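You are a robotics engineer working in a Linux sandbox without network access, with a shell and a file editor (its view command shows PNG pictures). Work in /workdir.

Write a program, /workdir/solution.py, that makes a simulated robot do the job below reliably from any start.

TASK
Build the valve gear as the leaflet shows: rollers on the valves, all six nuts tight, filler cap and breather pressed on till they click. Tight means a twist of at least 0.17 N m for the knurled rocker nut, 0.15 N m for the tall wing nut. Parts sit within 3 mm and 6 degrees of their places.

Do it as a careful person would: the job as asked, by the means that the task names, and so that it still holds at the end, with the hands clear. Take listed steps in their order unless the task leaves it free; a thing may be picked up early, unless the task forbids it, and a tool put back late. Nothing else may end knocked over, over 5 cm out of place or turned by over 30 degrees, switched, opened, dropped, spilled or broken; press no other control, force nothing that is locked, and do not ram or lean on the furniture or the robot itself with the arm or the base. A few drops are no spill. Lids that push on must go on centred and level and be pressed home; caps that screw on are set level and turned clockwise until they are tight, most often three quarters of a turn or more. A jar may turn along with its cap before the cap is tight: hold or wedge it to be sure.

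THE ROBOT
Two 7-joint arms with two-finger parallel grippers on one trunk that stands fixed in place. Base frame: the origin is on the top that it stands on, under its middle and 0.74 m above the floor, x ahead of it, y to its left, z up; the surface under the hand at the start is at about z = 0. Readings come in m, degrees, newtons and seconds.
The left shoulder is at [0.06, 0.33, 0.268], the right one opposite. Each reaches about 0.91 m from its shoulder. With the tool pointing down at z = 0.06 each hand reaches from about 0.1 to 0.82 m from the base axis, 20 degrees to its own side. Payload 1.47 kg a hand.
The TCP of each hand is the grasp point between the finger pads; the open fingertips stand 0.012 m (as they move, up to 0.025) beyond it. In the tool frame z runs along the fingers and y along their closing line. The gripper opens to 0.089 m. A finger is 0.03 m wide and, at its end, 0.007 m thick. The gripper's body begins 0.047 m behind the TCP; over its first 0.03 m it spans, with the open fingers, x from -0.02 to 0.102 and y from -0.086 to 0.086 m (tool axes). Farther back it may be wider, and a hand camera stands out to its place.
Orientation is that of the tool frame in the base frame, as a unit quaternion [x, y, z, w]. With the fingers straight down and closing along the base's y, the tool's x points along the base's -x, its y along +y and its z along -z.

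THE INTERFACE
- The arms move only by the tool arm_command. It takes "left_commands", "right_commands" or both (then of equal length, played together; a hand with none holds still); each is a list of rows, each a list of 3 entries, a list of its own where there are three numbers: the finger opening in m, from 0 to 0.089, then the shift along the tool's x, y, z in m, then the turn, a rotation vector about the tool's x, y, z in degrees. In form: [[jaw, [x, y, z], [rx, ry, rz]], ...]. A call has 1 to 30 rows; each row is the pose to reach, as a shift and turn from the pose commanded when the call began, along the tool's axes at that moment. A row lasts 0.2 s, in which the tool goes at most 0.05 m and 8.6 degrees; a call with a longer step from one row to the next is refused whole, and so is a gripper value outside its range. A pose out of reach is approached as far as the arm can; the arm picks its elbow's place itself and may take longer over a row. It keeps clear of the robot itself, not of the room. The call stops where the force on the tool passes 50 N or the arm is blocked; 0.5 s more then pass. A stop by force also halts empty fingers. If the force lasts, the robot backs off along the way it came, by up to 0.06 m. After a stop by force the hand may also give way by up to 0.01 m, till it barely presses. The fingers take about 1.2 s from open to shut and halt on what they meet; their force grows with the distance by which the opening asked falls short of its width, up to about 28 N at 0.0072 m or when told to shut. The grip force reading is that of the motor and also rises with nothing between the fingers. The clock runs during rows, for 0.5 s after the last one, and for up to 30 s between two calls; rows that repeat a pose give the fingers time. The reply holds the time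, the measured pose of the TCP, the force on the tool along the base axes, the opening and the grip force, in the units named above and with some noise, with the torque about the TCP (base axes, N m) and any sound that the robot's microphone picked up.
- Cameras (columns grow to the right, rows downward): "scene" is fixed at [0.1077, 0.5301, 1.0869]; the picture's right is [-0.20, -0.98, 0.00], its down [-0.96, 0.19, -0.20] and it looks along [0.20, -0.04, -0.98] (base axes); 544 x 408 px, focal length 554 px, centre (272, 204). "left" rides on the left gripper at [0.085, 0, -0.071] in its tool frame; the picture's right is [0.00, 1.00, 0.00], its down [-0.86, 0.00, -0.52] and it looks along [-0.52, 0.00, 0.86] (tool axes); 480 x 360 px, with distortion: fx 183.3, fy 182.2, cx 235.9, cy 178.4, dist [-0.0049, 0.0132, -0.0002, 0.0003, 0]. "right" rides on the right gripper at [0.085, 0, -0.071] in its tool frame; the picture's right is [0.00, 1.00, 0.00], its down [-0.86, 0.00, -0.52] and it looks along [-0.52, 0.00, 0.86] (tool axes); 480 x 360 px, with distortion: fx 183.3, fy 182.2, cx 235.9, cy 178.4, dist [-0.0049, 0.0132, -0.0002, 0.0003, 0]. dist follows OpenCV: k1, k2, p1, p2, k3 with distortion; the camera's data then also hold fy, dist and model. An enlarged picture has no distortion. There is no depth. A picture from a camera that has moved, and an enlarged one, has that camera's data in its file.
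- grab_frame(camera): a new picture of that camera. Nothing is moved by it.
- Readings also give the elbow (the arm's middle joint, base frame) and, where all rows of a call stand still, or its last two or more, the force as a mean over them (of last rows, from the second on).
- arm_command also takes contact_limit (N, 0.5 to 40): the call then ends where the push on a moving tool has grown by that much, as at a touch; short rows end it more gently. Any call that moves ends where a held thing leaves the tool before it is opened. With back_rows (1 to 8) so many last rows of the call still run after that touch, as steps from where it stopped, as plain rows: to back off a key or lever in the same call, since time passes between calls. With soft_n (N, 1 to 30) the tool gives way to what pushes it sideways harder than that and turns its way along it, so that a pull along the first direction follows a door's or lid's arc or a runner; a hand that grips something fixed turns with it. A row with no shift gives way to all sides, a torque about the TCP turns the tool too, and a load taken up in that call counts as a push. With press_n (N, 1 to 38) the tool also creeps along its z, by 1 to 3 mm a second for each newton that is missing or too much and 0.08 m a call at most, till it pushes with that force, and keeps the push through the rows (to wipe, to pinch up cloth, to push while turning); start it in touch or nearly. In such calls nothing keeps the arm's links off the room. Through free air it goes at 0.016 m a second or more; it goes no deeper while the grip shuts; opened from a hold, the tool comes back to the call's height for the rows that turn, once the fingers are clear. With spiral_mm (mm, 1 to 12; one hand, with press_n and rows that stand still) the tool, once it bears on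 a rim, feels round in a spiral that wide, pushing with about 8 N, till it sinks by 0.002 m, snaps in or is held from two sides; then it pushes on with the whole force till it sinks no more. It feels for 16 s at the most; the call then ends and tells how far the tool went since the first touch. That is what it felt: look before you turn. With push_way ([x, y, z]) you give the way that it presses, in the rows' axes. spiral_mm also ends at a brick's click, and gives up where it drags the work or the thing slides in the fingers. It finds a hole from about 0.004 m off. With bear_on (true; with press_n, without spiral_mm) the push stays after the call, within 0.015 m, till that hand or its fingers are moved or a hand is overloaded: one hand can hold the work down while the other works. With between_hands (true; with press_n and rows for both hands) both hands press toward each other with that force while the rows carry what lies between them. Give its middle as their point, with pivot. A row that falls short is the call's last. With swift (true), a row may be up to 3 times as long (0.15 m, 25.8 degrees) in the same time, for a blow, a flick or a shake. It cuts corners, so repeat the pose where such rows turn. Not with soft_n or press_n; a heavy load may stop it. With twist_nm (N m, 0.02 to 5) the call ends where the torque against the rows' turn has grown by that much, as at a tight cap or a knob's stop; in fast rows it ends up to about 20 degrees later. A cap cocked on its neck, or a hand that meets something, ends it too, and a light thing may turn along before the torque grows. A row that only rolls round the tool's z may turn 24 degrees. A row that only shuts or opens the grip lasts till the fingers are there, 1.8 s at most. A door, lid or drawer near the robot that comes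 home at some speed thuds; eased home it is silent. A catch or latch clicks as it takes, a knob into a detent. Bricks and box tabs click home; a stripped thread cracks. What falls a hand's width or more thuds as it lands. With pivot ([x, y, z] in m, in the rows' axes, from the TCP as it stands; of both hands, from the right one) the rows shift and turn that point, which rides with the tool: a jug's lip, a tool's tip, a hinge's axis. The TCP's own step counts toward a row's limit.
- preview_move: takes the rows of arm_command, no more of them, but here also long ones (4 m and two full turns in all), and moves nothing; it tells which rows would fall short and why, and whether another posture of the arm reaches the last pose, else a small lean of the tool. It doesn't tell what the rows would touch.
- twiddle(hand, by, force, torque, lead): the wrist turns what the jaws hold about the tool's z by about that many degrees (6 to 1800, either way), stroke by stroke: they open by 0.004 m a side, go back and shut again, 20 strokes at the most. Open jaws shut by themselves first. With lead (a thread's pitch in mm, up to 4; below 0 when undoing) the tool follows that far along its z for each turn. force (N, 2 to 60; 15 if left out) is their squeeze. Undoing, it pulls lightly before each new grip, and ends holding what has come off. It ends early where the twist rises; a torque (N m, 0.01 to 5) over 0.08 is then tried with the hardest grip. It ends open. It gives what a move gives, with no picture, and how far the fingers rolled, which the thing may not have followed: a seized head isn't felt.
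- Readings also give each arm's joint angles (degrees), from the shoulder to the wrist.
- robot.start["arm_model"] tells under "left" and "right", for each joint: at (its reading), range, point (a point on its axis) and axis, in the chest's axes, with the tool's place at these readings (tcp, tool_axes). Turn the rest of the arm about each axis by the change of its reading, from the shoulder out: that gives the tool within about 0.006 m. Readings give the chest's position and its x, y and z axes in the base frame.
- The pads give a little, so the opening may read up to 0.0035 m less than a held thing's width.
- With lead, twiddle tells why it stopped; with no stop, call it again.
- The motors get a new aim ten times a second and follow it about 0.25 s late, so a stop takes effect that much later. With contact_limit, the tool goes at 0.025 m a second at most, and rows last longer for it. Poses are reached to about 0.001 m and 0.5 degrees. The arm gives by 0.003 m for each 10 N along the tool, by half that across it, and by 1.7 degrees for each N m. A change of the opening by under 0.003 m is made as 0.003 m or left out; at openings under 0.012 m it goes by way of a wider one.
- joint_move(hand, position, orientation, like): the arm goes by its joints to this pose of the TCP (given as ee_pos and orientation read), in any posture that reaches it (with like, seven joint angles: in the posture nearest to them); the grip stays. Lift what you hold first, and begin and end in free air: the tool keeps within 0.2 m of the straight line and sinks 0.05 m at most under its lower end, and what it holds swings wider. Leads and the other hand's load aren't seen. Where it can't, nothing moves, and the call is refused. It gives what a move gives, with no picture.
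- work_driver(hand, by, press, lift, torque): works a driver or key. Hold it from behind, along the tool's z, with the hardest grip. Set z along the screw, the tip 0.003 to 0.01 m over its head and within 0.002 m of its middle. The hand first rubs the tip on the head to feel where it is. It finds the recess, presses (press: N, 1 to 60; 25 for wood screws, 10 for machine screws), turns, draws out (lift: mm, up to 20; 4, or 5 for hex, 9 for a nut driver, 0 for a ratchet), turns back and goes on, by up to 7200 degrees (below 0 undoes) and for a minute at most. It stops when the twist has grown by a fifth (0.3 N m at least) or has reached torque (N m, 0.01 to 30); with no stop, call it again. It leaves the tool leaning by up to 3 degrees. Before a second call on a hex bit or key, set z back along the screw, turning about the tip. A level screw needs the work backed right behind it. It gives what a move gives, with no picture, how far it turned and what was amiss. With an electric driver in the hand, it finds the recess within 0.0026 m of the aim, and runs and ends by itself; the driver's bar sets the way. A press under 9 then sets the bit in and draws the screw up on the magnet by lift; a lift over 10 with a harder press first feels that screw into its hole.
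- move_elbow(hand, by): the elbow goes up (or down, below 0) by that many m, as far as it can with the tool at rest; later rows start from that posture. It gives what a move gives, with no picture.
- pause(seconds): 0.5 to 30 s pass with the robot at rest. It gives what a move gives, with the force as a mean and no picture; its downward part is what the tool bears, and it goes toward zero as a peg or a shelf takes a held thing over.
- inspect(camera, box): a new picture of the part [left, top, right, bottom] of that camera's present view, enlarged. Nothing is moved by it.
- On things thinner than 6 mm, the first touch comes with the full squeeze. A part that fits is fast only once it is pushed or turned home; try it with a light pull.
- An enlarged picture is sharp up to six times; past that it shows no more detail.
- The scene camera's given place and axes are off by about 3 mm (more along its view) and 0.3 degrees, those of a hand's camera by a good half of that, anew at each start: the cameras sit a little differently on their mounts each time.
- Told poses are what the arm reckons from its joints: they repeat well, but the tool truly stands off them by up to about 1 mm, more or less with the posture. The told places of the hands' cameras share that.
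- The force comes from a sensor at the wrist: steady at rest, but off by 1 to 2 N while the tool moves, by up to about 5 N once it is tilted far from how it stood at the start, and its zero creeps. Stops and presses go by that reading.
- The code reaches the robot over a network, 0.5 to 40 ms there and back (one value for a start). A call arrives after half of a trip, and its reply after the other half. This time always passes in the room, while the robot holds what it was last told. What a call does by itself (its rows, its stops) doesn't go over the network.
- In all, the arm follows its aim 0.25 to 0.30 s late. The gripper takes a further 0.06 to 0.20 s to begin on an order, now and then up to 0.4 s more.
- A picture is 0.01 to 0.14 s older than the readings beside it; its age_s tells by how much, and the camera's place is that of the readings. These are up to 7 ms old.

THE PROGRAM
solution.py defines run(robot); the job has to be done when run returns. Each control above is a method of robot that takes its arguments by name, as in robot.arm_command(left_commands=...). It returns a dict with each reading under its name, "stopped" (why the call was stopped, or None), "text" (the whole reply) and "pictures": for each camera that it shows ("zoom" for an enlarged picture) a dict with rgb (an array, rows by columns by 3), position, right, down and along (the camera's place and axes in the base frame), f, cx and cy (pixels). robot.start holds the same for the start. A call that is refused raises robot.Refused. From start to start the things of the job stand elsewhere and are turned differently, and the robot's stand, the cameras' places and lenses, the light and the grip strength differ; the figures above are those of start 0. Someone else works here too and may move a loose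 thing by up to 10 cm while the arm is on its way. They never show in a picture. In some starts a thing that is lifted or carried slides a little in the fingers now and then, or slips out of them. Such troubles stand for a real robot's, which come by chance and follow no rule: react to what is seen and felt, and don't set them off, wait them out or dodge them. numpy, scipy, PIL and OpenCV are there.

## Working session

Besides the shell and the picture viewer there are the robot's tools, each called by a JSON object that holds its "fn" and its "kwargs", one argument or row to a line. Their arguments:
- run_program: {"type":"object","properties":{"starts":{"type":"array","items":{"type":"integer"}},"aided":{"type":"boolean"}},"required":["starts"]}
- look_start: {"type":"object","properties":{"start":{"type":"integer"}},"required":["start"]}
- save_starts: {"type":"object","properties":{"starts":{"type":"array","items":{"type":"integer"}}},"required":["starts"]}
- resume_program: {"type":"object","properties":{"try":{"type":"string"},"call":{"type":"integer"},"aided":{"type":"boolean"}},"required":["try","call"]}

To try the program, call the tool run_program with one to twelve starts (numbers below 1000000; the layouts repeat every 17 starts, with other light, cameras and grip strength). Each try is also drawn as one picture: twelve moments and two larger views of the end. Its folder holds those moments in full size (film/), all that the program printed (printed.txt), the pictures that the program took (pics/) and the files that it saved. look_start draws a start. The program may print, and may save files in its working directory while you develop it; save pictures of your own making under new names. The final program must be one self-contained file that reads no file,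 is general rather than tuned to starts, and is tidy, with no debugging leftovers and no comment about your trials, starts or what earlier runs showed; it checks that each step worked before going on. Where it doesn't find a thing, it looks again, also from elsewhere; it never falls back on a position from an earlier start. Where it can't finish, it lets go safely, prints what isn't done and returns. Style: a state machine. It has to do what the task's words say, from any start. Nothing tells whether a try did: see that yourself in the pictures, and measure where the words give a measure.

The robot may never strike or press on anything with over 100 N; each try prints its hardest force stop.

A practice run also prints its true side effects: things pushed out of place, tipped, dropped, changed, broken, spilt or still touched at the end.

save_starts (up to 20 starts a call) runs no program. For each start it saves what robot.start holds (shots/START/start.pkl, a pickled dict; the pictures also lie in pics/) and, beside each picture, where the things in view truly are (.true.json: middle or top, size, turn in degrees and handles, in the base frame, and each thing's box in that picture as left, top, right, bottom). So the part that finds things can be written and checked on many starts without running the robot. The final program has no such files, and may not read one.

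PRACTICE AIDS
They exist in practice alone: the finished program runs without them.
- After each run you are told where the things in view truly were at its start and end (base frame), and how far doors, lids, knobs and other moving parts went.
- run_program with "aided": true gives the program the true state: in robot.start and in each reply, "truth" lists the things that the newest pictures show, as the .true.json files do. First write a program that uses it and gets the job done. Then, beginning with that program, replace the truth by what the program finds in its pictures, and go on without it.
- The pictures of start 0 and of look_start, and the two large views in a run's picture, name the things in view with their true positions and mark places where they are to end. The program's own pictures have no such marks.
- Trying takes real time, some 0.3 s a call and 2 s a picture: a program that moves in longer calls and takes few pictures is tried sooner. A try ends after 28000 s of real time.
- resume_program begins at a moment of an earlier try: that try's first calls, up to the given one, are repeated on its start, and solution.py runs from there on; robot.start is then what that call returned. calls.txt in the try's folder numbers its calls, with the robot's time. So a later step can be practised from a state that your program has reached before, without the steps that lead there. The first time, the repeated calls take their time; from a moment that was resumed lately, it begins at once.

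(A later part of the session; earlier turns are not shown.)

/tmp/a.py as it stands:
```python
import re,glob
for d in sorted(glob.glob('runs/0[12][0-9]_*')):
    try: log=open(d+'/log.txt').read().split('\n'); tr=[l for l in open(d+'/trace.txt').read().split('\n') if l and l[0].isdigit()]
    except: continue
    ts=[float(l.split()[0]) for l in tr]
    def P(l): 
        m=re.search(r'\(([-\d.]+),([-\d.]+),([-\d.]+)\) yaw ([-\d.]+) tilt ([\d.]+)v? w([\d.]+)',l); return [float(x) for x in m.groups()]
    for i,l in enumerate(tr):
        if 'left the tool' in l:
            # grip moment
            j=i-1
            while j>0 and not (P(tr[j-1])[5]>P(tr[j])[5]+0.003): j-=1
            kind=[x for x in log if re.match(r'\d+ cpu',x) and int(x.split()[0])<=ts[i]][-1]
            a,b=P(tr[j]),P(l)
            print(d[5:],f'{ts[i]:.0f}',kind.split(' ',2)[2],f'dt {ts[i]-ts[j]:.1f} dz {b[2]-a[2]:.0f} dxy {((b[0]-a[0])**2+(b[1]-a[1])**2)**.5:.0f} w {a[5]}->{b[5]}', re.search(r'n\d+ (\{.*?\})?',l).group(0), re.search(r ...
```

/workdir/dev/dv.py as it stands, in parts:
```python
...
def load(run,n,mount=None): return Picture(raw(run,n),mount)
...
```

```bash
cd /workdir; sed -n 225,275p runs/024_start59/log.txt | cut -c1-240; tail -12 runs/024_start59/trace.txt | cut -c1-420
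```

```text
548 cpu76 MEASURE 11 rocker
  examined rocker [368, 370] <(182.9,345.7,-0.5) yaw 48.0 tilt 0.1 m532 e0.71 t0.87> from (183.1,346.3,-0.5) yaw 48.0 tilt 0.4
556 cpu80 PLAN 11 rocker
  preview (188.3,351.6,29.0) yaw 48.0 tilt 0.1v left hand would fall short: row 1 (row 1: joint 2, 4 at its end (1 is at the shoulder); short by 0.067 m and 75.0 degrees; another posture of the arm reaches the last pose)
  plan seat (188.3,351.6,29.0) yaw 48.0 tilt 0.1v G (8.0,-0.0,29.0) yaw -0.0 tilt 0.0v w 0.020399999999999998 open 0.032 3.8
556 cpu80 PICK 11 rocker
  swing (183.6,448.5,102.4) yaw -90.4 tilt 30.1v [ 12. -95. -78. 159. -50. 102. -93.] -> (188.3,351.6,74.0) yaw 48.0 tilt 0.1v [  35.  -43.  -23.  155.  163.  -67. -108.] 2
  pre-grasp 379 <(183.5,345.8,0.2) yaw 47.9 tilt 0.1 m231 e0.73 t0.88> [0.6 0.1 0.2]
  gripped 0.0213 [-0.3  0.6 -0.4] [-0.   0.8 -0.5]
TROUBLE PICK the rocker did not come up
581 cpu81 RECOVER 11 rocker
  holding 0.0  (189.4,352.2,58.8) yaw 47.6 tilt 0.2v
585 cpu81 SEARCH 11 rocker
  swing (189.4,351.9,99.4) yaw 47.6 tilt 0.2v [  39.  -32.  -32.  166.  156.  -45. -104.] -> (202.5,310.7,257.4) yaw 46.3 tilt 13.2v [ -9. -64.  16. 154.   5.  98.  44.] 2
   recognised [395] 68 rocker <(178.3,350.0,7.7) yaw 48.6 tilt 89.3 m203 e0.61 t0.88> ocker:203 r cap:69
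595 cpu85 IDENTIFY 11 rocker
known: cover [451, 99, 46] 1.23; d nut [163, 624, 10] 1.67; d nut [362, 555, 13] 1.42; d nut [128, 505, 5] 1.03; ather [247, 427, 19] 1.81; d nut [72, 419, 10] 1.55; r cap [253, 67, 30] 1.36; asket [450, 478, 13] 1.54; ocker [171, 356, 8] 1
595 cpu85 CHOOSE 11 rocker
595 cpu85 MEASURE 11 rocker
  examined rocker [397, 399] <(179.1,349.9,10.5) yaw 49.2 tilt 89.9 m446 e0.66 t0.86> from (178.3,350.0,7.7) yaw 48.6 tilt 89.3
  swing (218.0,386.3,134.8) yaw 133.0 tilt 28.3v [-51. -36.  11. 164.  20.  78.  78.] -> (222.1,323.2,135.4) yaw -137.2 tilt 29.0v [ 51. -50. -17. 159. -26.  96. -88.] 1
  third view 404 <(179.0,349.7,10.3) yaw 49.2 tilt 89.7 m673 e0.66 t0.86>
614 cpu89 PLAN 11 rocker
  plan move (182.2,365.4,39.4) yaw 49.4 tilt 33.4v G (14.1,-29.0,8.0) yaw 33.8 tilt 90.0v w 0.016 open 0.024 10.6
614 cpu89 PICK 11 rocker
  swing (222.3,322.9,135.4) yaw -137.1 tilt 29.2v [ 49. -44. -19. 167. -29.  83. -86.] -> (182.2,365.3,84.4) yaw 49.4 tilt 33.4v [-31. -41.  -2. 157.   8.  97.  16.] 1
  pre-grasp 409 <(179.1,349.8,10.3) yaw 49.0 tilt 89.7 m155 e0.73 t0.78> [ 0.1  0.1 -0. ]
  gripped 0.0159 [-1.5  2.2  0.2] [0.  0.2 0.4]
  true [0.1 0.  0.2] yaw 150 tilt 90/89.7
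  hold 416 <(178.9,349.3,64.9) yaw 48.6 tilt 89.9 m113 e0.75 t0.67> [-0.3  0.2  0. ] [ 0.1 -0.1  0.6] <(179.4,350.4,65.5) yaw 47.7 tilt 89.9v m115 e0.77 t0.67> [ 0.4 -0.1 -1.1] [0.4 0.1 1.5]
630 cpu90 LAY_DOWN 11 rocker
  swing (182.3,365.3,94.2) yaw 49.3 tilt 33.5v [-29. -28.  -3. 168.   8.  73.  13.] -> (147.2,-14.3,74.6) yaw 3.9 tilt 54.1v [ 79.  25.   1.  95.  -6. 114.  85.] 1
TROUBLE LAY_DOWN the arm fell short by 0.128 m: None
638 cpu90 RECOVER 11 rocker
  holding 0.0159  (160.1,-4.8,201.6) yaw 5.8 tilt 53.6v
639 cpu90 LAY_DOWN 11 rocker
  swing (160.1,-4.8,201.6) yaw 5.8 tilt 53.6v [ 73.  24.   5.  96.  -6. 113.  84.] -> (127.2,25.7,74.6) yaw 3.9 tilt 54.1v [ 42.  23.  45. 106. -12. 112.  98.] 1
TROUBLE LAY_DOWN the arm fell short by 0.025 m: None
643 cpu90 RECOVER 11 rocker
  holding 0.0159  (160.1,-4.8,201.6) yaw 5.8 tilt 53.6v
644 cpu90 LAY_DOWN 11 rocker
  swing (160.1,-4.8,201.6) yaw 5.8 tilt 53.6v [ 73.  24.   5.  96.  -6. 113.  84.] -> (127.2,25.7,74.6) yaw 3.9 tilt 54.1v [ 42.  23.  45. 106. -12. 112.  98.] 1
TROUBLE LAY_DOWN the arm fell short by 0.025 m: None
648 cpu91 RECOVER 11 rocker
  holding 0.0159  (160.1,-4.8,201.6) yaw 5.8 tilt 53.6v
649 cpu91 LAY_DOWN 11 rocker
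  swing (160.1,-4.8,201.6) yaw 5.8 tilt 53.6v [ 73.  24.   5.  96.  -6. 113.  84.] -> (127.2,25.7,74.6) yaw 3.9 tilt 54.1v [ 42.  23.  45. 106. -12. 112.  98.] 1
TROUBLE LAY_DOWN the arm fell short by 0.025 m: None
654 cpu91 RECOVER 11 rocker
  holding 0.0159  (160.1,-4.8,201.6) yaw 5.8 tilt 53.6v
655 cpu91 LAY_DOWN 11 rocker
refused [ 44.  23.  42. 105. -12. 112.  97.] (129.6,23.5,198.5) yaw 4.1 tilt 54.4v joint_move was refused: it found no way there; nothing moved
refused [ 47.  23.  38. 104. -11. 112.  96.] (132.1,21.2,197.2) yaw 4.3 tilt 54.7v joint_move was refused: it found no way there; nothing moved
refused [ 50.  23.  35. 104. -11. 112.  94.] (134.7,18.9,196.2) yaw 4.6 tilt 54.8v joint_move was refused: it found no way there; nothing moved
refused [ 52.  24.  32. 103. -10. 113.  93.] (137.4,16.5,195.5) yaw 4.8 tilt 55.0v joint_move was refused: it found no way there; nothing moved
706.0 897 l n2  (160.1,-4.8,201.6) yaw 5.8 tilt 53.6v w0.0159 F[0.9, 2.9, -1.6] T[-0.11, 0.1, 0.14] q[73, 24, 5, 96, -6, 113, 84] stops so far: 1, the hardest at 59 N
refused [ 42.  23.  45. 106. -12. 112.  98.] (127.2,25.7,200.0) yaw 3.9 tilt 54.1v joint_move was refused: it found no way there; nothing moved
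refused [ 44.  23.  42. 105. -12. 112.  97.] (129.6,23.5,198.5) yaw 4.1 tilt 54.4v joint_move was refused: it found no way there; nothing moved
refused [ 47.  23.  38. 104. -11. 112.  96.] (132.1,21.2,197.2) yaw 4.3 tilt 54.7v joint_move was refused: it found no way there; nothing moved
refused [ 50.  23.  35. 104. -11. 112.  94.] (134.7,18.9,196.2) yaw 4.6 tilt 54.8v joint_move was refused: it found no way there; nothing moved
refused [ 52.  24.  32. 103. -10. 113.  93.] (137.4,16.5,195.5) yaw 4.8 tilt 55.0v joint_move was refused: it found no way there; nothing moved
706.8 898 l n2  (160.1,-4.8,201.6) yaw 5.8 tilt 53.6v w0.0159 F[1.0, 3.0, -1.5] T[-0.12, 0.11, 0.15] q[73, 24, 5, 96, -6, 113, 84] stops so far: 1, the hardest at 59 N
707.8 899 l n30 {'contact_limit': 4} (160.1,-4.8,201.6) yaw 5.8 tilt 53.6v w0.0159 F[0.9, 3.0, -1.5] T[-0.12, 0.1, 0.14] q[73, 24, 5, 96, -6, 113, 84] stops so far: 1, the hardest at 59 N
```

```bash
cd /workdir; grep -v "^refused" runs/024_start59/trace.txt | awk '$1>=628 && $1<=644' | cut -c1-520; sed -n 268,290p runs/024_start67/log.txt | cut -c1-240; grep -v "^refused" runs/024_start67/trace.txt | tail -32 | head -12| cut -c1-420; python3 - <<'E'
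import pickle
d=pickle.load(open('/workdir/shots/0/start.pkl','rb')); print([k for k in d])
E
grep -c . /tmp/a.py; sed -i "s/re.search(r'n\\\\d+ (\\\\{.\*?\\\\})?',l).group(0), re.search(r'row \\\\d+',l).group(0), /l.split(' ',3)[3][:30], /" /tmp/a.py; python3 /tmp/a.py
```

```text
629.1 782 l n10 {'contact_limit': 12} (182.3,365.5,69.7) yaw 49.1 tilt 33.2v w0.0159 F[-1.2, 2.3, -0.4] T[-0.27, -0.13, 0.2] q[-29, -23, -3, 169, 9, 66, 12] stops so far: 1, the hardest at 59 N
630.1 783 l n2  (182.3,365.3,94.2) yaw 49.3 tilt 33.5v w0.0159 F[-1.2, 2.2, -0.4] T[-0.26, -0.15, 0.2] q[-29, -28, -3, 168, 8, 73, 13] stops so far: 1, the hardest at 59 N
632.0 787 l n4  (182.6,365.8,200.3) yaw 49.3 tilt 33.5v w0.0159 F[-1.2, 2.0, -0.4] T[-0.23, -0.14, 0.18] q[-29, -41, -3, 156, 7, 97, 17] stops so far: 1, the hardest at 59 N
634.5 790 l n0 joint_move [ 52.   9.   0. 110.  -3. 110.  68.] (254.0,101.3,232.6) yaw 21.8 tilt 48.4v w0.0159 F[0.2, 3.7, -1.9] T[-0.21, 0.13, 0.24] q[52, 8, 0, 110, -2, 110, 68] stops so far: 1, the hardest at 59 N
635.6 792 l n0 joint_move [ 70.  20.   1. 100.  -5. 112.  79.] (192.3,18.8,213.1) yaw 9.9 tilt 52.0v w0.0159 F[0.9, 3.2, -1.7] T[-0.13, 0.14, 0.18] q[68, 20, 3, 100, -5, 112, 79] stops so far: 1, the hardest at 59 N
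636.8 793 l n4  (160.1,-4.9,203.0) yaw 5.8 tilt 53.6v w0.0159 F[1.3, 2.8, -1.7] T[-0.07, 0.13, 0.17] q[73, 24, 5, 96, -6, 113, 84] stops so far: 1, the hardest at 59 N
637.6 794 l n6  (160.1,-4.8,201.8) yaw 5.8 tilt 53.6v w0.0159 F[1.1, 2.9, -1.5] T[-0.1, 0.11, 0.15] q[73, 24, 5, 96, -6, 113, 84] stops so far: 1, the hardest at 59 N
638.6 795 l n2  (160.1,-4.8,201.6) yaw 5.8 tilt 53.6v w0.0159 F[1.0, 2.9, -1.5] T[-0.11, 0.11, 0.15] q[73, 24, 5, 96, -6, 113, 84] stops so far: 1, the hardest at 59 N
639.5 796 l n6  (160.1,-4.8,201.6) yaw 5.8 tilt 53.6v w0.0159 F[1.1, 3.1, -1.6] T[-0.12, 0.11, 0.16] q[73, 24, 5, 96, -6, 113, 84] stops so far: 1, the hardest at 59 N
640.4 798 l n2  (160.1,-4.8,201.6) yaw 5.8 tilt 53.6v w0.0159 F[1.2, 3.0, -1.5] T[-0.12, 0.12, 0.17] q[73, 24, 5, 96, -6, 113, 84] stops so far: 1, the hardest at 59 N
641.3 799 l n2  (160.1,-4.8,201.6) yaw 5.8 tilt 53.6v w0.0159 F[1.0, 3.1, -1.4] T[-0.13, 0.11, 0.15] q[73, 24, 5, 96, -6, 113, 84] stops so far: 1, the hardest at 59 N
642.1 801 l n2  (160.1,-4.8,201.6) yaw 5.8 tilt 53.6v w0.0159 F[1.1, 2.9, -1.6] T[-0.1, 0.12, 0.16] q[73, 24, 5, 96, -6, 113, 84] stops so far: 1, the hardest at 59 N
643.0 802 l n2  (160.1,-4.8,201.6) yaw 5.8 tilt 53.6v w0.0159 F[1.3, 3.1, -1.6] T[-0.1, 0.13, 0.18] q[73, 24, 5, 96, -6, 113, 84] stops so far: 1, the hardest at 59 N
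644.0 803 l n2  (160.1,-4.8,201.6) yaw 5.8 tilt 53.6v w0.0159 F[0.9, 3.1, -1.6] T[-0.1, 0.09, 0.13] q[73, 24, 5, 96, -6, 113, 84] stops so far: 1, the hardest at 59 N
801 cpu105 PLAN 9 knurled nut
  plan move (203.1,228.4,32.3) yaw -179.7 tilt 11.4v G (-21.2,0.0,13.3) yaw 180.0 tilt 78.7 w 0.022 open 0.034 8.2
801 cpu106 PICK 9 knurled nut
  pre-grasp 421 <(216.3,227.9,10.9) yaw 179.7 tilt 89.8 m88 e0.63 t0.94> [-0.  -0.6 -0. ]
  gripped 0.022 [ 0.2  0.3 -0.7] [ 0.5 -0.1 -0.4]
  true [ 0.6 -0.5  0.7] yaw 0 tilt 90/89.8
  hold 428 <(216.4,227.1,65.8) yaw 175.0 tilt 89.9 m70 e0.71 t0.68> [-0.7 -0.3  0.3] [ 0.  -0.1 -0. ] <(218.6,227.4,63.2) yaw 11.3 tilt 89.2v m69 e0.69 t0.67> [-3.3 -0.1  2.4] [ 0.1 -1.  -1.1]
815 cpu106 LAY_DOWN 9 knurled nut
  swing (203.1,227.4,87.1) yaw -180.0 tilt 11.4v [ 92. -96. -72. 169. -62. 101. -97.] -> (150.2,-2.0,68.3) yaw 90.1 tilt 65.3v [-73. -55. 122.  44.   0. 154. 131.] 1
TROUBLE LAY_DOWN the arm fell short by 0.116 m: None
834 cpu107 RECOVER 9 knurled nut
  holding 0.022  (-0.8,-86.8,373.4) yaw 52.6 tilt 71.7v
834 cpu107 LAY_DOWN 9 knurled nut
  swing (-0.8,-86.8,373.4) yaw 52.6 tilt 71.7v [-45. -69.  98.  39.  -3. 148.  98.] -> (102.2,-95.1,68.3) yaw 150.1 tilt 65.3v [  32.   43.   44.   89.   17.  105. -132.] 1
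TROUBLE LAY_DOWN the arm fell short by 0.044 m: None
841 cpu108 RECOVER 9 knurled nut
  holding 0.022  (-57.0,-48.1,542.8) yaw -46.9 tilt 46.8v
842 cpu108 LAY_DOWN 9 knurled nut
  swing (-57.0,-48.1,542.8) yaw -46.9 tilt 46.8v [-18. -43.  90.  42.  -5. 133.  33.] -> (102.2,-95.1,68.3) yaw 150.1 tilt 65.3v [  32.   43.   44.   89.   17.  105. -132.] 1
TROUBLE LAY_DOWN the arm fell short by 0.046 m: None
843 cpu108 RECOVER 9 knurled nut
  holding 0.022  (-57.1,-48.0,543.7) yaw -47.3 tilt 46.9v
844 cpu108 LAY_DOWN 9 knurled nut
832.6 1014 l n0 joint_move [-42. -71.  96.  36.  -4. 148.  94.] (-28.3,-90.5,376.7) yaw 44.4 tilt 73.0v w0.022 F[0.2, 0.2, -1.2] T[0.06, -0.08, 0.0] q[-43, -69, 100, 36, -6, 148, 95] 
833.5 1015 l n7  (-0.7,-86.7,373.1) yaw 52.6 tilt 71.7v w0.022 F[0.0, 0.0, -1.2] T[0.06, -0.07, 0.0] q[-45, -69, 98, 39, -3, 148, 98] 
834.5 1016 l n2  (-0.8,-86.8,373.4) yaw 52.6 tilt 71.7v w0.022 F[0.1, 0.2, -1.3] T[0.07, -0.08, -0.02] q[-45, -69, 98, 39, -3, 148, 98] 
837.0 1021 l n7  (-40.3,-78.4,443.7) yaw -3.9 tilt 60.9v w0.022 F[0.2, 0.2, -1.3] T[0.03, -0.08, 0.0] q[-36, -56, 102, 38, -7, 143, 74] 
839.0 1026 l n7  (-62.3,-58.1,516.5) yaw -35.2 tilt 50.7v w0.022 F[0.3, 0.0, -1.4] T[0.02, -0.07, 0.0] q[-27, -44, 105, 37, -11, 138, 49] 
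840.6 1030 l n7  (-56.9,-47.9,543.0) yaw -46.8 tilt 47.2v w0.022 F[0.6, 0.3, -1.5] T[-0.02, -0.06, -0.02] q[-18, -43, 90, 44, -5, 132, 34] 
841.5 1031 l n2  (-57.0,-48.1,542.8) yaw -46.9 tilt 46.8v w0.022 F[0.5, 0.3, -1.5] T[-0.02, -0.06, -0.02] q[-18, -43, 90, 42, -5, 133, 33] 
842.9 1037 l n6  (-57.2,-47.9,543.7) yaw -47.3 tilt 46.9v w0.022 F[0.2, 0.4, -1.5] T[-0.03, -0.09, -0.03] q[-18, -43, 90, 43, -5, 132, 33] 
843.9 1037 l n2  (-57.1,-48.0,543.7) yaw -47.3 tilt 46.9v w0.022 F[0.3, 0.3, -1.4] T[-0.03, -0.08, -0.02] q[-18, -43, 90, 43, -5, 132, 33] 
845.3 1043 l n6  (-57.1,-48.0,543.7) yaw -47.3 tilt 46.9v w0.022 F[0.3, 0.2, -1.5] T[-0.03, -0.08, -0.02] q[-18, -43, 90, 43, -5, 132, 33] 
846.2 1043 l n2  (-57.1,-48.0,543.7) yaw -47.3 tilt 46.9v w0.022 F[0.3, 0.3, -1.5] T[-0.03, -0.08, -0.02] q[-18, -43, 90, 43, -5, 132, 33] 
847.6 1048 l n6  (-57.1,-48.0,543.7) yaw -47.3 tilt 46.9v w0.022 F[0.1, 0.2, -1.5] T[-0.03, -0.11, -0.02] q[-18, -43, 90, 43, -5, 132, 33] 
['stopped', 'text', 't', 'left_ee_pos', 'left_orientation', 'left_wrist_force', 'left_torque', 'left_width', 'left_grip_force', 'left_joint angles', 'left_elbow', 'right_ee_pos', 'right_orientation', 'right_wrist_force', 'right_torque', 'right_width', 'right_grip_force', 'right_joint angles', 'right_elbow', 'chest position', 'chest axes', 'pictures', 'arm_model']
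15
017_start0 404 RECOVER 14 rocker dt 3.5 dz 55 dxy 1 w 0.0211->0.0 n2  (156.9,661.7,84.1) yaw -11 False
022_start34 326 RECOVER 14 rocker dt 7.9 dz 172 dxy 55 w 0.0607->0.0253 n0 joint_move [ 17. -54. -27.  heard: thud | stopped (left hand): the h
022_start41 455 RECOVER 13 rocker dt 5.5 dz 131 dxy 83 w 0.0208->0.0 n11  (279.4,512.4,166.1) yaw 1 heard: thud | stopped in row 6 (left han
022_start44 445 PICK 11 rocker dt 3.8 dz 55 dxy 1 w 0.0608->0.0451 n2  (199.3,582.3,82.0) yaw 157 False
022_start44 905 RECOVER 8 knurled nut dt 1.9 dz 28 dxy 1 w 0.0227->0.0 n10 {'contact_limit': 12} (216 False
022_start44 1396 RECOVER 5 cover dt 5.3 dz 127 dxy 26 w 0.0272->0.0 n11  (404.9,401.8,220.1) yaw - False
024_start52 704 PICK 17 pushrod dt 1.1 dz 11 dxy 1 w 0.0072->0.0 n10 {'contact_limit': 12} (407 False
024_start55 121 RECOVER 20 pushrod dt 1.8 dz 25 dxy 1 w 0.0076->0.0 n10 {'contact_limit': 12} (276 False
024_start56 192 PICK 18 pushrod dt 1.8 dz 24 dxy 0 w 0.008->0.0 n10 {'contact_limit': 12} (326 False
024_start59 581 RECOVER 11 rocker dt 2.3 dz 30 dxy 1 w 0.0213->0.0 n10 {'contact_limit': 12} (189 False
024_start64 749 RECOVER 9 knurled nut dt 1.7 dz 22 dxy 0 w 0.0227->0.0 n10 {'contact_limit': 12} (112 False
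024_start64 1624 PICK 3 wing nut dt 1.6 dz 20 dxy 0 w 0.0081->0.0 n10 {'contact_limit': 12} (253 False
```

View /workdir/runs/024_start59/film.png

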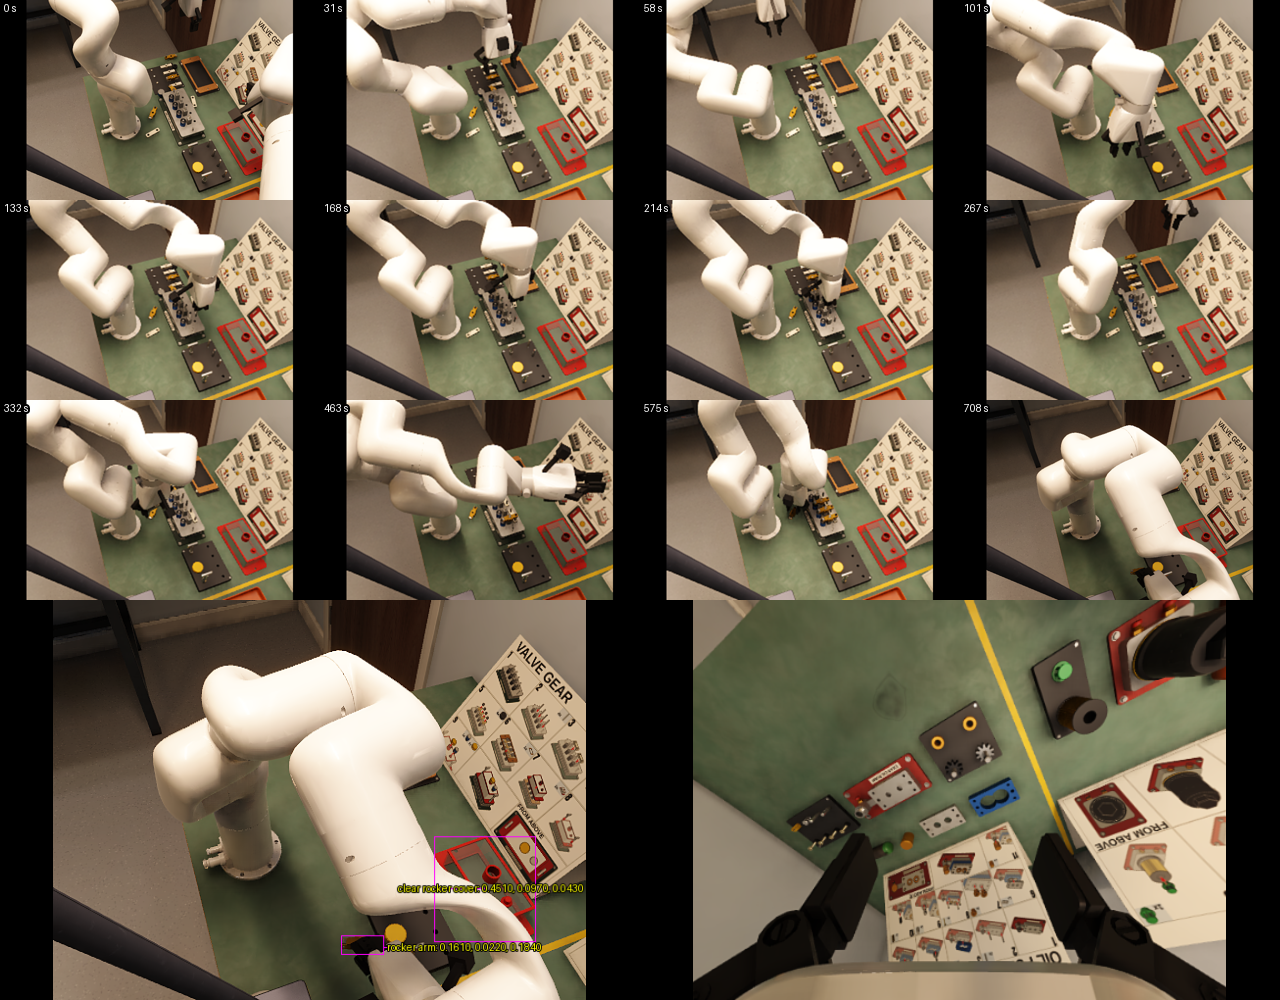

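```bash
cd /workdir; grep -v "^refused" runs/024_start59/trace.txt | grep -B5 -A2 -m1 "hardest" | cut -c1-400; t=$(grep -m1 hardest runs/024_start59/trace.txt | cut -d. -f1); awk -v t=$t '/^[0-9]+ cpu/{on=($1>t-40 && $1<=t+5)} on' runs/024_start59/log.txt | cut -c1-220; echo; sed -n 315,350p runs/024_start53/log.txt | cut -c1-220
```

```text
433.9 573 l n5  (276.5,231.5,137.0) yaw -2.2 tilt 37.1v w0.0207 F[1.3, -1.2, -0.2] T[0.15, 0.17, 0.1] q[2, -46, 43, 165, -171, -24, -146] 
434.9 574 l n2  (276.3,231.6,136.8) yaw -2.2 tilt 37.0v w0.0207 F[1.1, -1.3, -0.2] T[0.17, 0.15, 0.11] q[2, -46, 43, 165, -171, -24, -146] 
436.2 576 l n2  (276.4,231.6,136.8) yaw -2.2 tilt 37.0v w0.0207 F[1.1, -1.2, -0.1] T[0.16, 0.16, 0.1] q[2, -46, 43, 165, -171, -24, -146] 
438.9 578 l n18 {'contact_limit': 6} (276.3,231.8,120.2) yaw -2.1 tilt 37.2v w0.0207 F[3.7, -1.9, 1.4] T[0.13, 0.14, 0.09] q[0, -44, 47, 166, -170, -20, -145] 
451.7 593 l n5 {'press_n': 6, 'push_way': [-0.6023064289933939, 0.048675507611295646, 0.7967795558070054], 'spiral_mm': 3} (276.7,231.3,111.8) yaw -1.8 tilt 36.9v w0.0207 F[-5.2, 11.5, 1.3] T[0.29, 0.3, 0.27] q[0, -41, 51, 166, -174, -18, -136] 
456.0 598 l n25 {'press_n': 6, 'push_way': [-0.5989188562774171, 0.045503543038451444, 0.799515872992087]} (277.4,231.0,108.8) yaw -1.4 tilt 36.4v w0.0213 F[1.7, 2.9, -1.3] T[0.14, 0.2, 0.12] q[-2, -40, 53, 166, -174, -18, -136] stops so far: 1, the hardest at 59 N | stopped in row 19 (left hand): the force on the tool passed its limit at 59 N (the readings are from after the stop); the commanded 
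457.1 599 l n2  (277.1,230.2,108.6) yaw -1.9 tilt 36.4v w0.0279 F[1.4, -0.9, 0.9] T[0.11, 0.25, 0.08] q[-2, -40, 52, 166, -174, -18, -136] stops so far: 1, the hardest at 59 N
458.9 600 l n6  (276.8,229.9,159.1) yaw -1.9 tilt 36.4v w0.0279 F[1.3, -0.8, 0.5] T[0.11, 0.21, 0.07] q[2, -47, 40, 162, -172, -29, -148] stops so far: 1, the hardest at 59 N
456 cpu65 FASTEN 14 rocker
459 cpu65 CHECK 14 rocker
  check [308] <(290.1,232.3,78.0) yaw 0.9 tilt 0.7 m213 e0.76 t0.83> [ 0.1 -0.5  0.3] 1.1 [-0.2 -0.8  0.7] yaw -0 tilt 0/0.1
459 cpu65 CHOOSE 13 
459 cpu65 MEASURE 13 rocker
  swing (276.8,229.9,159.1) yaw -1.9 tilt 36.4v [   2.  -47.   40.  162. -172.  -29. -148.] -> (341.7,626.5,145.7) yaw -1.8 tilt 6.0v [-45.  -6.   1. 128.  -4.  63. -44.] 2
  examined rocker [316, 318] <(370.9,624.1,0.6) yaw 179.2 tilt 0.1 m544 e0.72 t0.96> from (369.7,624.3,0.4) yaw 179.3 tilt 0.6

  head <(239.7,42.5,-0.1) yaw -0.1 tilt 0.1 m404 e0.58 t0.63> [-0.2  0.3 -0.2] error 0.2
  lowered 0 to 7.9 [ 0.  -0.4  0.5] [0.08, -0.03, -0.01] stopped in row 8 (left hand): the force on the tool changed by as much as was asked; the commanded pose now lies on the row's line, as far along as the tool got
990 cpu108 FASTEN 8 knurled nut
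  twiddle (240.3,61.8,130.1) yaw 98.9 tilt 0.2v 4.5 1130.0 None 
  twiddle (239.9,62.1,127.0) yaw 98.3 tilt 0.8v 1.4 900.0 None 
  twiddle (239.7,62.3,126.1) yaw -172.2 tilt 0.6v 0.5 134.0 the twist at the wrist rose to the torque asked for 
1140 cpu108 CHECK 8 knurled nut
  check [515] <(239.7,62.4,93.7) yaw -0.4 tilt 0.7 m92 e0.69 t0.89> [-0.4  0.2 -0.5] 0.8 [-0.1  0.8 -0.5] yaw 147 tilt 0/0.1
1140 cpu108 CHOOSE 7 
1140 cpu108 MEASURE 7 knurled nut
  examined knurled nut [517, 519] <(17.4,99.6,-0.1) yaw -1.2 tilt 0.1 m174 e0.73 t0.77> from (20.7,98.7,4.9) yaw 167.8 tilt 4.4
1148 cpu110 PLAN 7 knurled nut
  plan move (21.1,101.6,30.6) yaw 28.8 tilt 11.3v G (3.6,2.1,30.6) yaw 30.0 tilt 11.3v w 0.022 open 0.034 5.6
1148 cpu110 PICK 7 knurled nut
TROUBLE PICK no clear way leads there
1148 cpu111 RECOVER 7 knurled nut
1152 cpu111 CHOOSE 7 knurled nut
1152 cpu111 MEASURE 7 knurled nut
1152 cpu111 PLAN 7 knurled nut
  plan move (15.4,103.2,30.6) yaw 118.8 tilt 11.2v G (-2.1,3.6,30.6) yaw 120.0 tilt 11.3v w 0.022 open 0.034 5.7
1152 cpu111 PICK 7 knurled nut
  swing (-25.0,160.5,150.9) yaw -126.3 tilt 30.2v [104. -56.  44. 168.   7.  71.  -4.] -> (15.4,103.2,75.6) yaw 118.8 tilt 11.2v [ 135.  -64.  -14.  155.  -23.   84. -111.] 1
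  pre-grasp 526 <(17.9,98.7,0.1) yaw -1.2 tilt 0.1 m99 e0.72 t0.93> [ 0.5 -0.9  0.1]
  gripped 0.0228 [-0.6  0.   0. ] [ 0.  -0.2  0.5]
  true [-0.2  1.  -0.1] yaw 145 tilt 1/0.5
  hold 533 <(18.3,99.1,54.3) yaw -1.2 tilt 0.6 m109 e0.79 t0.97> [0.1 0.1 0.4] [ 0.   0.1 -0. ] <(18.6,98.6,53.6) yaw -1.1 tilt 1.5 m114 e0.83 t0.98> [-0.3  0.1  1.2] [ 0.2  1.  -0.1]
1169 cpu112 LAY_DOWN 7 knurled nut
TROUBLE LAY_DOWN no clear way leads there
1169 cpu112 RECOVER 7 knurled nut
  holding 0.0228  (16.3,102.3,85.7) yaw 118.9 tilt 11.1v
1173 cpu112 LAY_DOWN 7 knurled nut
TROUBLE LAY_DOWN no clear way leads there
1173 cpu113 RECOVER 7 knurled nut
  holding 0.0228  (16.3,102.8,125.4) yaw 118.9 tilt 11.1v
1178 cpu113 LAY_DOWN 7 knurled nut
TROUBLE LAY_DOWN no clear way leads there
```

```bash
cd /workdir; sed -n 76,84p runs/024_start52/log.txt | cut -c1-200; echo ...; sed -n 140,172p runs/024_start52/log.txt | cut -c1-200; echo ...; sed -n 268,350p runs/024_start52/log.txt | grep -v "cpu\|swing\|known" | cut -c1-200
```

```text
  gripped 0.0076 [-0.5  0.4  0.2] [0.1 0.2 0.3]
  true [-0.1 -1.   1.7] yaw -1 tilt 0/0.2
  hold 134 <(325.2,191.8,57.8) yaw -0.2 tilt 0.5 m70 e0.66 t0.79> [-0.3  0.1  0. ] [-0.5  0.  -0. ] <(320.4,210.0,62.4) yaw 1.7 tilt 33.8 m91 e0.65 t0.79> [18.6  0.1 -4.5] [-0.4 33.6  0.4]
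196 cpu43 LAY_DOWN 19 pushrod
  laid (470.0,392.4,-0.8) yaw 29.9 tilt 0.2 [-0.1  0.4 -0.4]
207 cpu43 CHOOSE 19 pushrod
207 cpu43 MEASURE 19 pushrod
  examined pushrod [141, 143] <(470.8,391.2,-0.4) yaw 35.4 tilt 0.1 m28 e0.58 t0.23> from (470.0,392.4,-0.8) yaw 29.9 tilt 0.2
210 cpu44 CHOOSE 19 pushrod
...
  swing (311.4,250.3,108.4) yaw -171.5 tilt 20.6v [  56.  -17.  -31.  152.  -20.   63. -133.] -> (326.2,234.7,89.2) yaw 139.6 tilt 28.5v [ 18. -10.   1. 131.   2.  87. 160.] 1
  examined knurled nut [253, 257] <(236.6,284.1,11.1) yaw 27.0 tilt 18.4v m40 e0.43 t0.45> from (243.3,281.1,16.9) yaw 90.5 tilt 51.0v
   recognised [253, 257] 50 knurled nut <(236.8,284.8,7.9) yaw -6.7 tilt 8.5v m44 e0.50 t0.32> d nut:44 ather:42 ocker:-18 shrod:35
390 cpu87 IDENTIFY 18 
known: cover [450, 199, 47] 1.31; asket [426, 616, 11] 1.47; d nut [420, 355, 10] 1.63; d nut [166, 309, 10] 1.30; ather [356, 300, 20] 1.76; r cap [257, 184, 31] 1.30; ocker [295, 720, 10] 1.47; ocke
  examined knurled nut [260, 262] <(464.9,491.3,27.8) yaw -4.0 tilt 76.6 m42 e0.27 t0.74> from (466.7,496.5,29.9) yaw 88.9 tilt 27.7v
   recognised [260, 262] 50 pushrod <(492.9,495.7,28.9) yaw -90.0 tilt 89.7 m228 e0.56 t0.99> guide:144 shrod:228 ocker:80 ather:124 d nut:63
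  third view 264 <(492.9,496.1,29.0) yaw 110.1 tilt 89.3 m301 e0.48 t0.99>
419 cpu100 IDENTIFY 18 
known: cover [450, 199, 47] 1.31; asket [426, 616, 11] 1.47; d nut [420, 355, 10] 1.63; d nut [166, 309, 10] 1.30; ather [356, 300, 20] 1.76; r cap [257, 184, 31] 1.30; ocker [295, 720, 10] 1.47; ocke
419 cpu100 CHOOSE 18 
419 cpu100 MEASURE 18 pushrod
  examined gasket [266, 269] <(423.3,613.6,7.1) yaw 5.9 tilt 7.1 m3215 e0.81 t0.98> from (426.2,615.5,9.5) yaw 5.8 tilt 5.4
  third view 271 <(423.4,613.7,7.2) yaw 5.9 tilt 7.4 m4829 e0.80 t0.98>
429 cpu103 PLAN 18 pushrod
  plan seat (421.2,495.9,48.0) yaw 0.1 tilt 33.0v G (-18.2,0.0,71.9) yaw 180.0 tilt 56.3v w 0.0078 open 0.02 2.1
429 cpu106 PICK 18 pushrod
  swing (399.5,564.8,235.2) yaw 135.5 tilt 12.7v [-12. -21. -20. 139. -13.  49. 111.] -> (421.2,495.9,93.0) yaw 0.1 tilt 33.0v [-40. -28.  13. 158.  49.  28. -66.] 1
  pre-grasp 275 <(496.6,493.1,29.0) yaw 179.9 tilt 89.3 m108 e0.50 t1.00> [ 3.6 -3.   0. ]
  gripped 0.0 [-0.6  0.3 -0.3] [0.5 0.1 0.2]
TROUBLE PICK the fingers did not close on the pushrod
444 cpu106 RECOVER 18 pushrod
447 cpu106 CHOOSE 18 pushrod
447 cpu106 MEASURE 18 pushrod
  examined pushrod [283, 285] <(503.4,452.5,3.9) yaw -36.7 tilt 89.9 m284 e0.82 t0.89> from (461.0,398.0,-1.5) yaw 51.6 tilt 82.2
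  third view 287 <(503.4,452.5,3.5) yaw -123.1 tilt 89.7 m358 e0.75 t0.82>
455 cpu108 PLAN 18 pushrod
  plan seat (462.9,398.1,29.7) yaw 53.3 tilt 33.4v G (-25.5,0.0,67.9) yaw -180.0 tilt 56.3v w 0.0078 open 0.02 4.2
455 cpu109 PICK 18 pushrod
  swing (430.2,387.7,130.9) yaw -41.0 tilt 29.0v [-38. -17.  41. 153. -30.  35. -18.] -> (462.9,398.1,74.7) yaw 53.3 tilt 33.4v [-12. -22.  11. 151. -40.  35.  82.] 1
  pre-grasp 292 <(503.4,452.7,3.7) yaw -126.2 tilt 89.7 m140 e0.81 t0.89> [ 0.   0.2 -0.1]
  gripped 0.0079 [-0.1  0.4  0.5] [0.5 0.3 0.1]
  true [ 0.   0.3 -0.3] yaw -1 tilt 90/89.7
...
TROUBLE PICK the fingers did not close on the pushrod
  examined pushrod [438, 441] <(398.7,490.9,8.0) yaw 115.0 tilt 69.2 m177 e0.46 t1.00> from (396.9,490.6,9.8) yaw 0.0 tilt 86.0
  third view 443 <(396.6,491.0,13.5) yaw -7.8 tilt 89.9 m304 e0.50 t0.97>
  plan move (403.6,491.0,37.2) yaw 0.0 tilt 0.1v G (-23.8,0.0,7.0) yaw 30.5 tilt 90.0v w 0.0078 open 0.02 11.7
  pre-grasp 448 <(401.0,493.4,13.4) yaw -0.0 tilt 89.9 m101 e0.49 t1.00> [ 4.4  2.4 -0.1]
  gripped 0.0072 [ 0.  -3.  -0.1] [ 0.3 -1.3 -0.3]
TROUBLE PICK the pushrod did not come up
  holding 0.0  (407.8,493.3,48.3) yaw -0.2 tilt 0.2v
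   recognised [458] 71 pushrod <(464.0,393.6,11.5) yaw -102.3 tilt 76.3v m93 e0.63 t0.73> shrod:93 guide:58 ocker:13 d nut:-42 ather:-67 r cap:-70
  examined pushrod [460, 462] <(398.2,408.6,3.1) yaw 75.8 tilt 89.8v m277 e0.79 t0.91> from (398.6,408.5,-4.8) yaw -12.8 tilt 76.3
  third view 465 <(465.0,391.5,3.4) yaw 167.4 tilt 89.7 m395 e0.77 t0.89>
  plan move (458.3,393.2,25.7) yaw 165.8 tilt 0.3v G (-21.8,0.0,7.0) yaw -43.2 tilt 90.0v w 0.0078 open 0.02 10.1
  pre-grasp 470 <(465.7,391.2,3.6) yaw 165.9 tilt 89.6 m136 e0.79 t0.89> [ 0.7 -0.3 -0.2]
  gripped 0.0076 [-0.1  0.4  0.2] [-0.2  0.5  0.5]
  true [-0.1  0.3  0.7] yaw 0 tilt 90/89.6
  hold 477 <(465.8,390.7,58.0) yaw 165.9 tilt 89.7 m112 e0.67 t0.96> [-0.4 -0.5  0.2] [-0.  -0.   0.6] <(466.0,391.0,69.6) yaw -14.4 tilt 72.4v m127 e0.73 t0.93> [ -0.4  -0.2 -11.5] [  0.1 -18.    0.2
  laid (500.0,395.6,3.8) yaw 11.1 tilt 89.9v [0.4 0.3 1.7]
  examined pushrod [483, 485] <(439.3,430.2,5.2) yaw 60.4 tilt 90.0 m270 e0.79 t0.88> from (500.0,395.6,3.8) yaw 11.1 tilt 89.9v
  third view 488 <(439.4,430.4,4.1) yaw -98.5 tilt 90.0 m373 e0.73 t0.88>
  plan seat (440.4,429.9,29.7) yaw -29.6 tilt 33.8v G (-25.7,0.0,1.1) yaw -180.0 tilt 56.2 w 0.0078 open 0.02 4.4
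  pre-grasp 491 <(440.0,430.6,3.9) yaw -26.0 tilt 90.0 m137 e0.80 t0.87> [ 0.6  0.2 -0.2]
  gripped 0.0079 [-0.2  0.7  0.3] [ 0.1 -0.4  0. ]
  true [-0.1 -0.2 -0.2] yaw 175 tilt 90/90.0
  hold 498 <(440.7,430.7,58.7) yaw 56.6 tilt 90.0 m135 e0.76 t0.96> [-0.  -0.6  0.6] [-0.1  0.   0.6] <(441.4,430.0,62.4) yaw 149.3 tilt 82.0v m147 e0.79 t0.98> [ 2.9 -0.3 -2. ] [-0.  -8.1  0.2]
  true [ 0.6 -1.4  0.2] yaw -42 tilt 0/179.9
  hold 502 <(314.1,453.3,124.8) yaw 134.9 tilt 0.2v m118 e0.59 t0.98> [-0.6  0.3 -0.1] [-0.  -0.   0.1] <(316.6,451.4,123.2) yaw 134.6 tilt 8.4v m124 e0.68 t0.98> [ 2.6 -0.1 -1.8] [-0.2 -8.3  0.8]
  head <(289.3,393.8,-0.1) yaw -0.1 tilt 0.1 m618 e0.57 t0.75> [-0.4  0.7 -0.2] error 0.4
  lowered 0 to 0.4 [-0.1  0.5  1. ] [-0.06, -0.03, 0.08] stopped in row 24 (left hand): the force on the tool changed by as much as was asked; the commanded pose now lies on the row's line, as far alo
  check [507] <(316.6,451.6,84.5) yaw 135.0 tilt 0.9v m71 e0.73 t1.00> [ 1.8 -1.4  0.8] 1.0 [ 0.2 -1.  -0.2] yaw -42 tilt 0/179.9
  plan seat (389.4,441.4,25.2) yaw 31.9 tilt 11.2v G (3.6,0.0,24.5) yaw -0.0 tilt 11.3v w 0.058 open 0.07 0.7
  pre-grasp 510 <(386.0,439.3,-0.1) yaw 31.9 tilt 0.1 m225 e0.93 t0.69> [-0.3 -0.2 -0.7]
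  gripped 0.058 [-0.2  0.1 -0.2] [-0.  -0.3  0.1]
  true [ 0.9 -0.   0.5] yaw -180 tilt 0/0.1
  hold 518 <(385.9,439.2,54.2) yaw 31.8 tilt 0.1 m184 e0.82 t0.67> [-0.  -0.3  0.4] [ 0.  -0.   0.1] <(385.3,438.8,53.7) yaw 32.0 tilt 0.5 m189 e0.83 t0.67> [-0.7 -0.3  0.9] [-0.2 -0.5 -0.1]
  true [0.3 0.1 0.2] yaw -180 tilt 0/0.3
  hold 522 <(314.2,352.9,88.8) yaw -0.1 tilt 0.3 m131 e0.82 t0.45> [-0.5 -0.1  0.1] [ 0. -0.  0.] <(314.0,352.9,88.7) yaw -0.2 tilt 0.5 m133 e0.83 t0.46> [-0.7 -0.1  0.3] [ 0.1 -0.2  0.1]
  head <(289.7,393.2,0.3) yaw -0.1 tilt 0.1 m918 e0.59 t0.74> [-0.   0.1  0.2] error 0.5
  lowered 0 to -0.7 [-1.4  0.6  3. ] [-0.12, -0.01, 0.01] None
  check [527] <(315.9,353.3,49.7) yaw -0.2 tilt 0.2 m70 e0.82 t0.38> [ 1.2  0.3 -0.3] 0.3 [ 1.3 -0.  -0.1] yaw -180 tilt 0/0.1
  examined pushrod guide [529, 531] <(134.2,243.6,-0.5) yaw 173.8 tilt 0.4 m481 e0.91 t0.80> from (135.6,243.3,-0.1) yaw -6.2 tilt 5.4
  preview (137.4,243.3,26.3) yaw 173.8 tilt 22.9v left hand would fall short: row 1 (row 1: the arm would meet the robot's body; short by 0.07 m and 57.0 degrees; another posture of the arm reaches th
  plan seat (137.4,243.3,26.3) yaw 173.8 tilt 22.9v G (-2.9,0.0,26.2) yaw 0.0 tilt 22.5v w 0.058 open 0.07 5.6
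TROUBLE PICK the arm fell short by 0.146 m: None
  preview (132.7,227.5,30.1) yaw 83.5 tilt 33.8v left hand would fall short: row 1 (row 1: the arm would meet the robot's body; short by 0.187 m and 86.0 degrees; another posture of the arm reaches th
```

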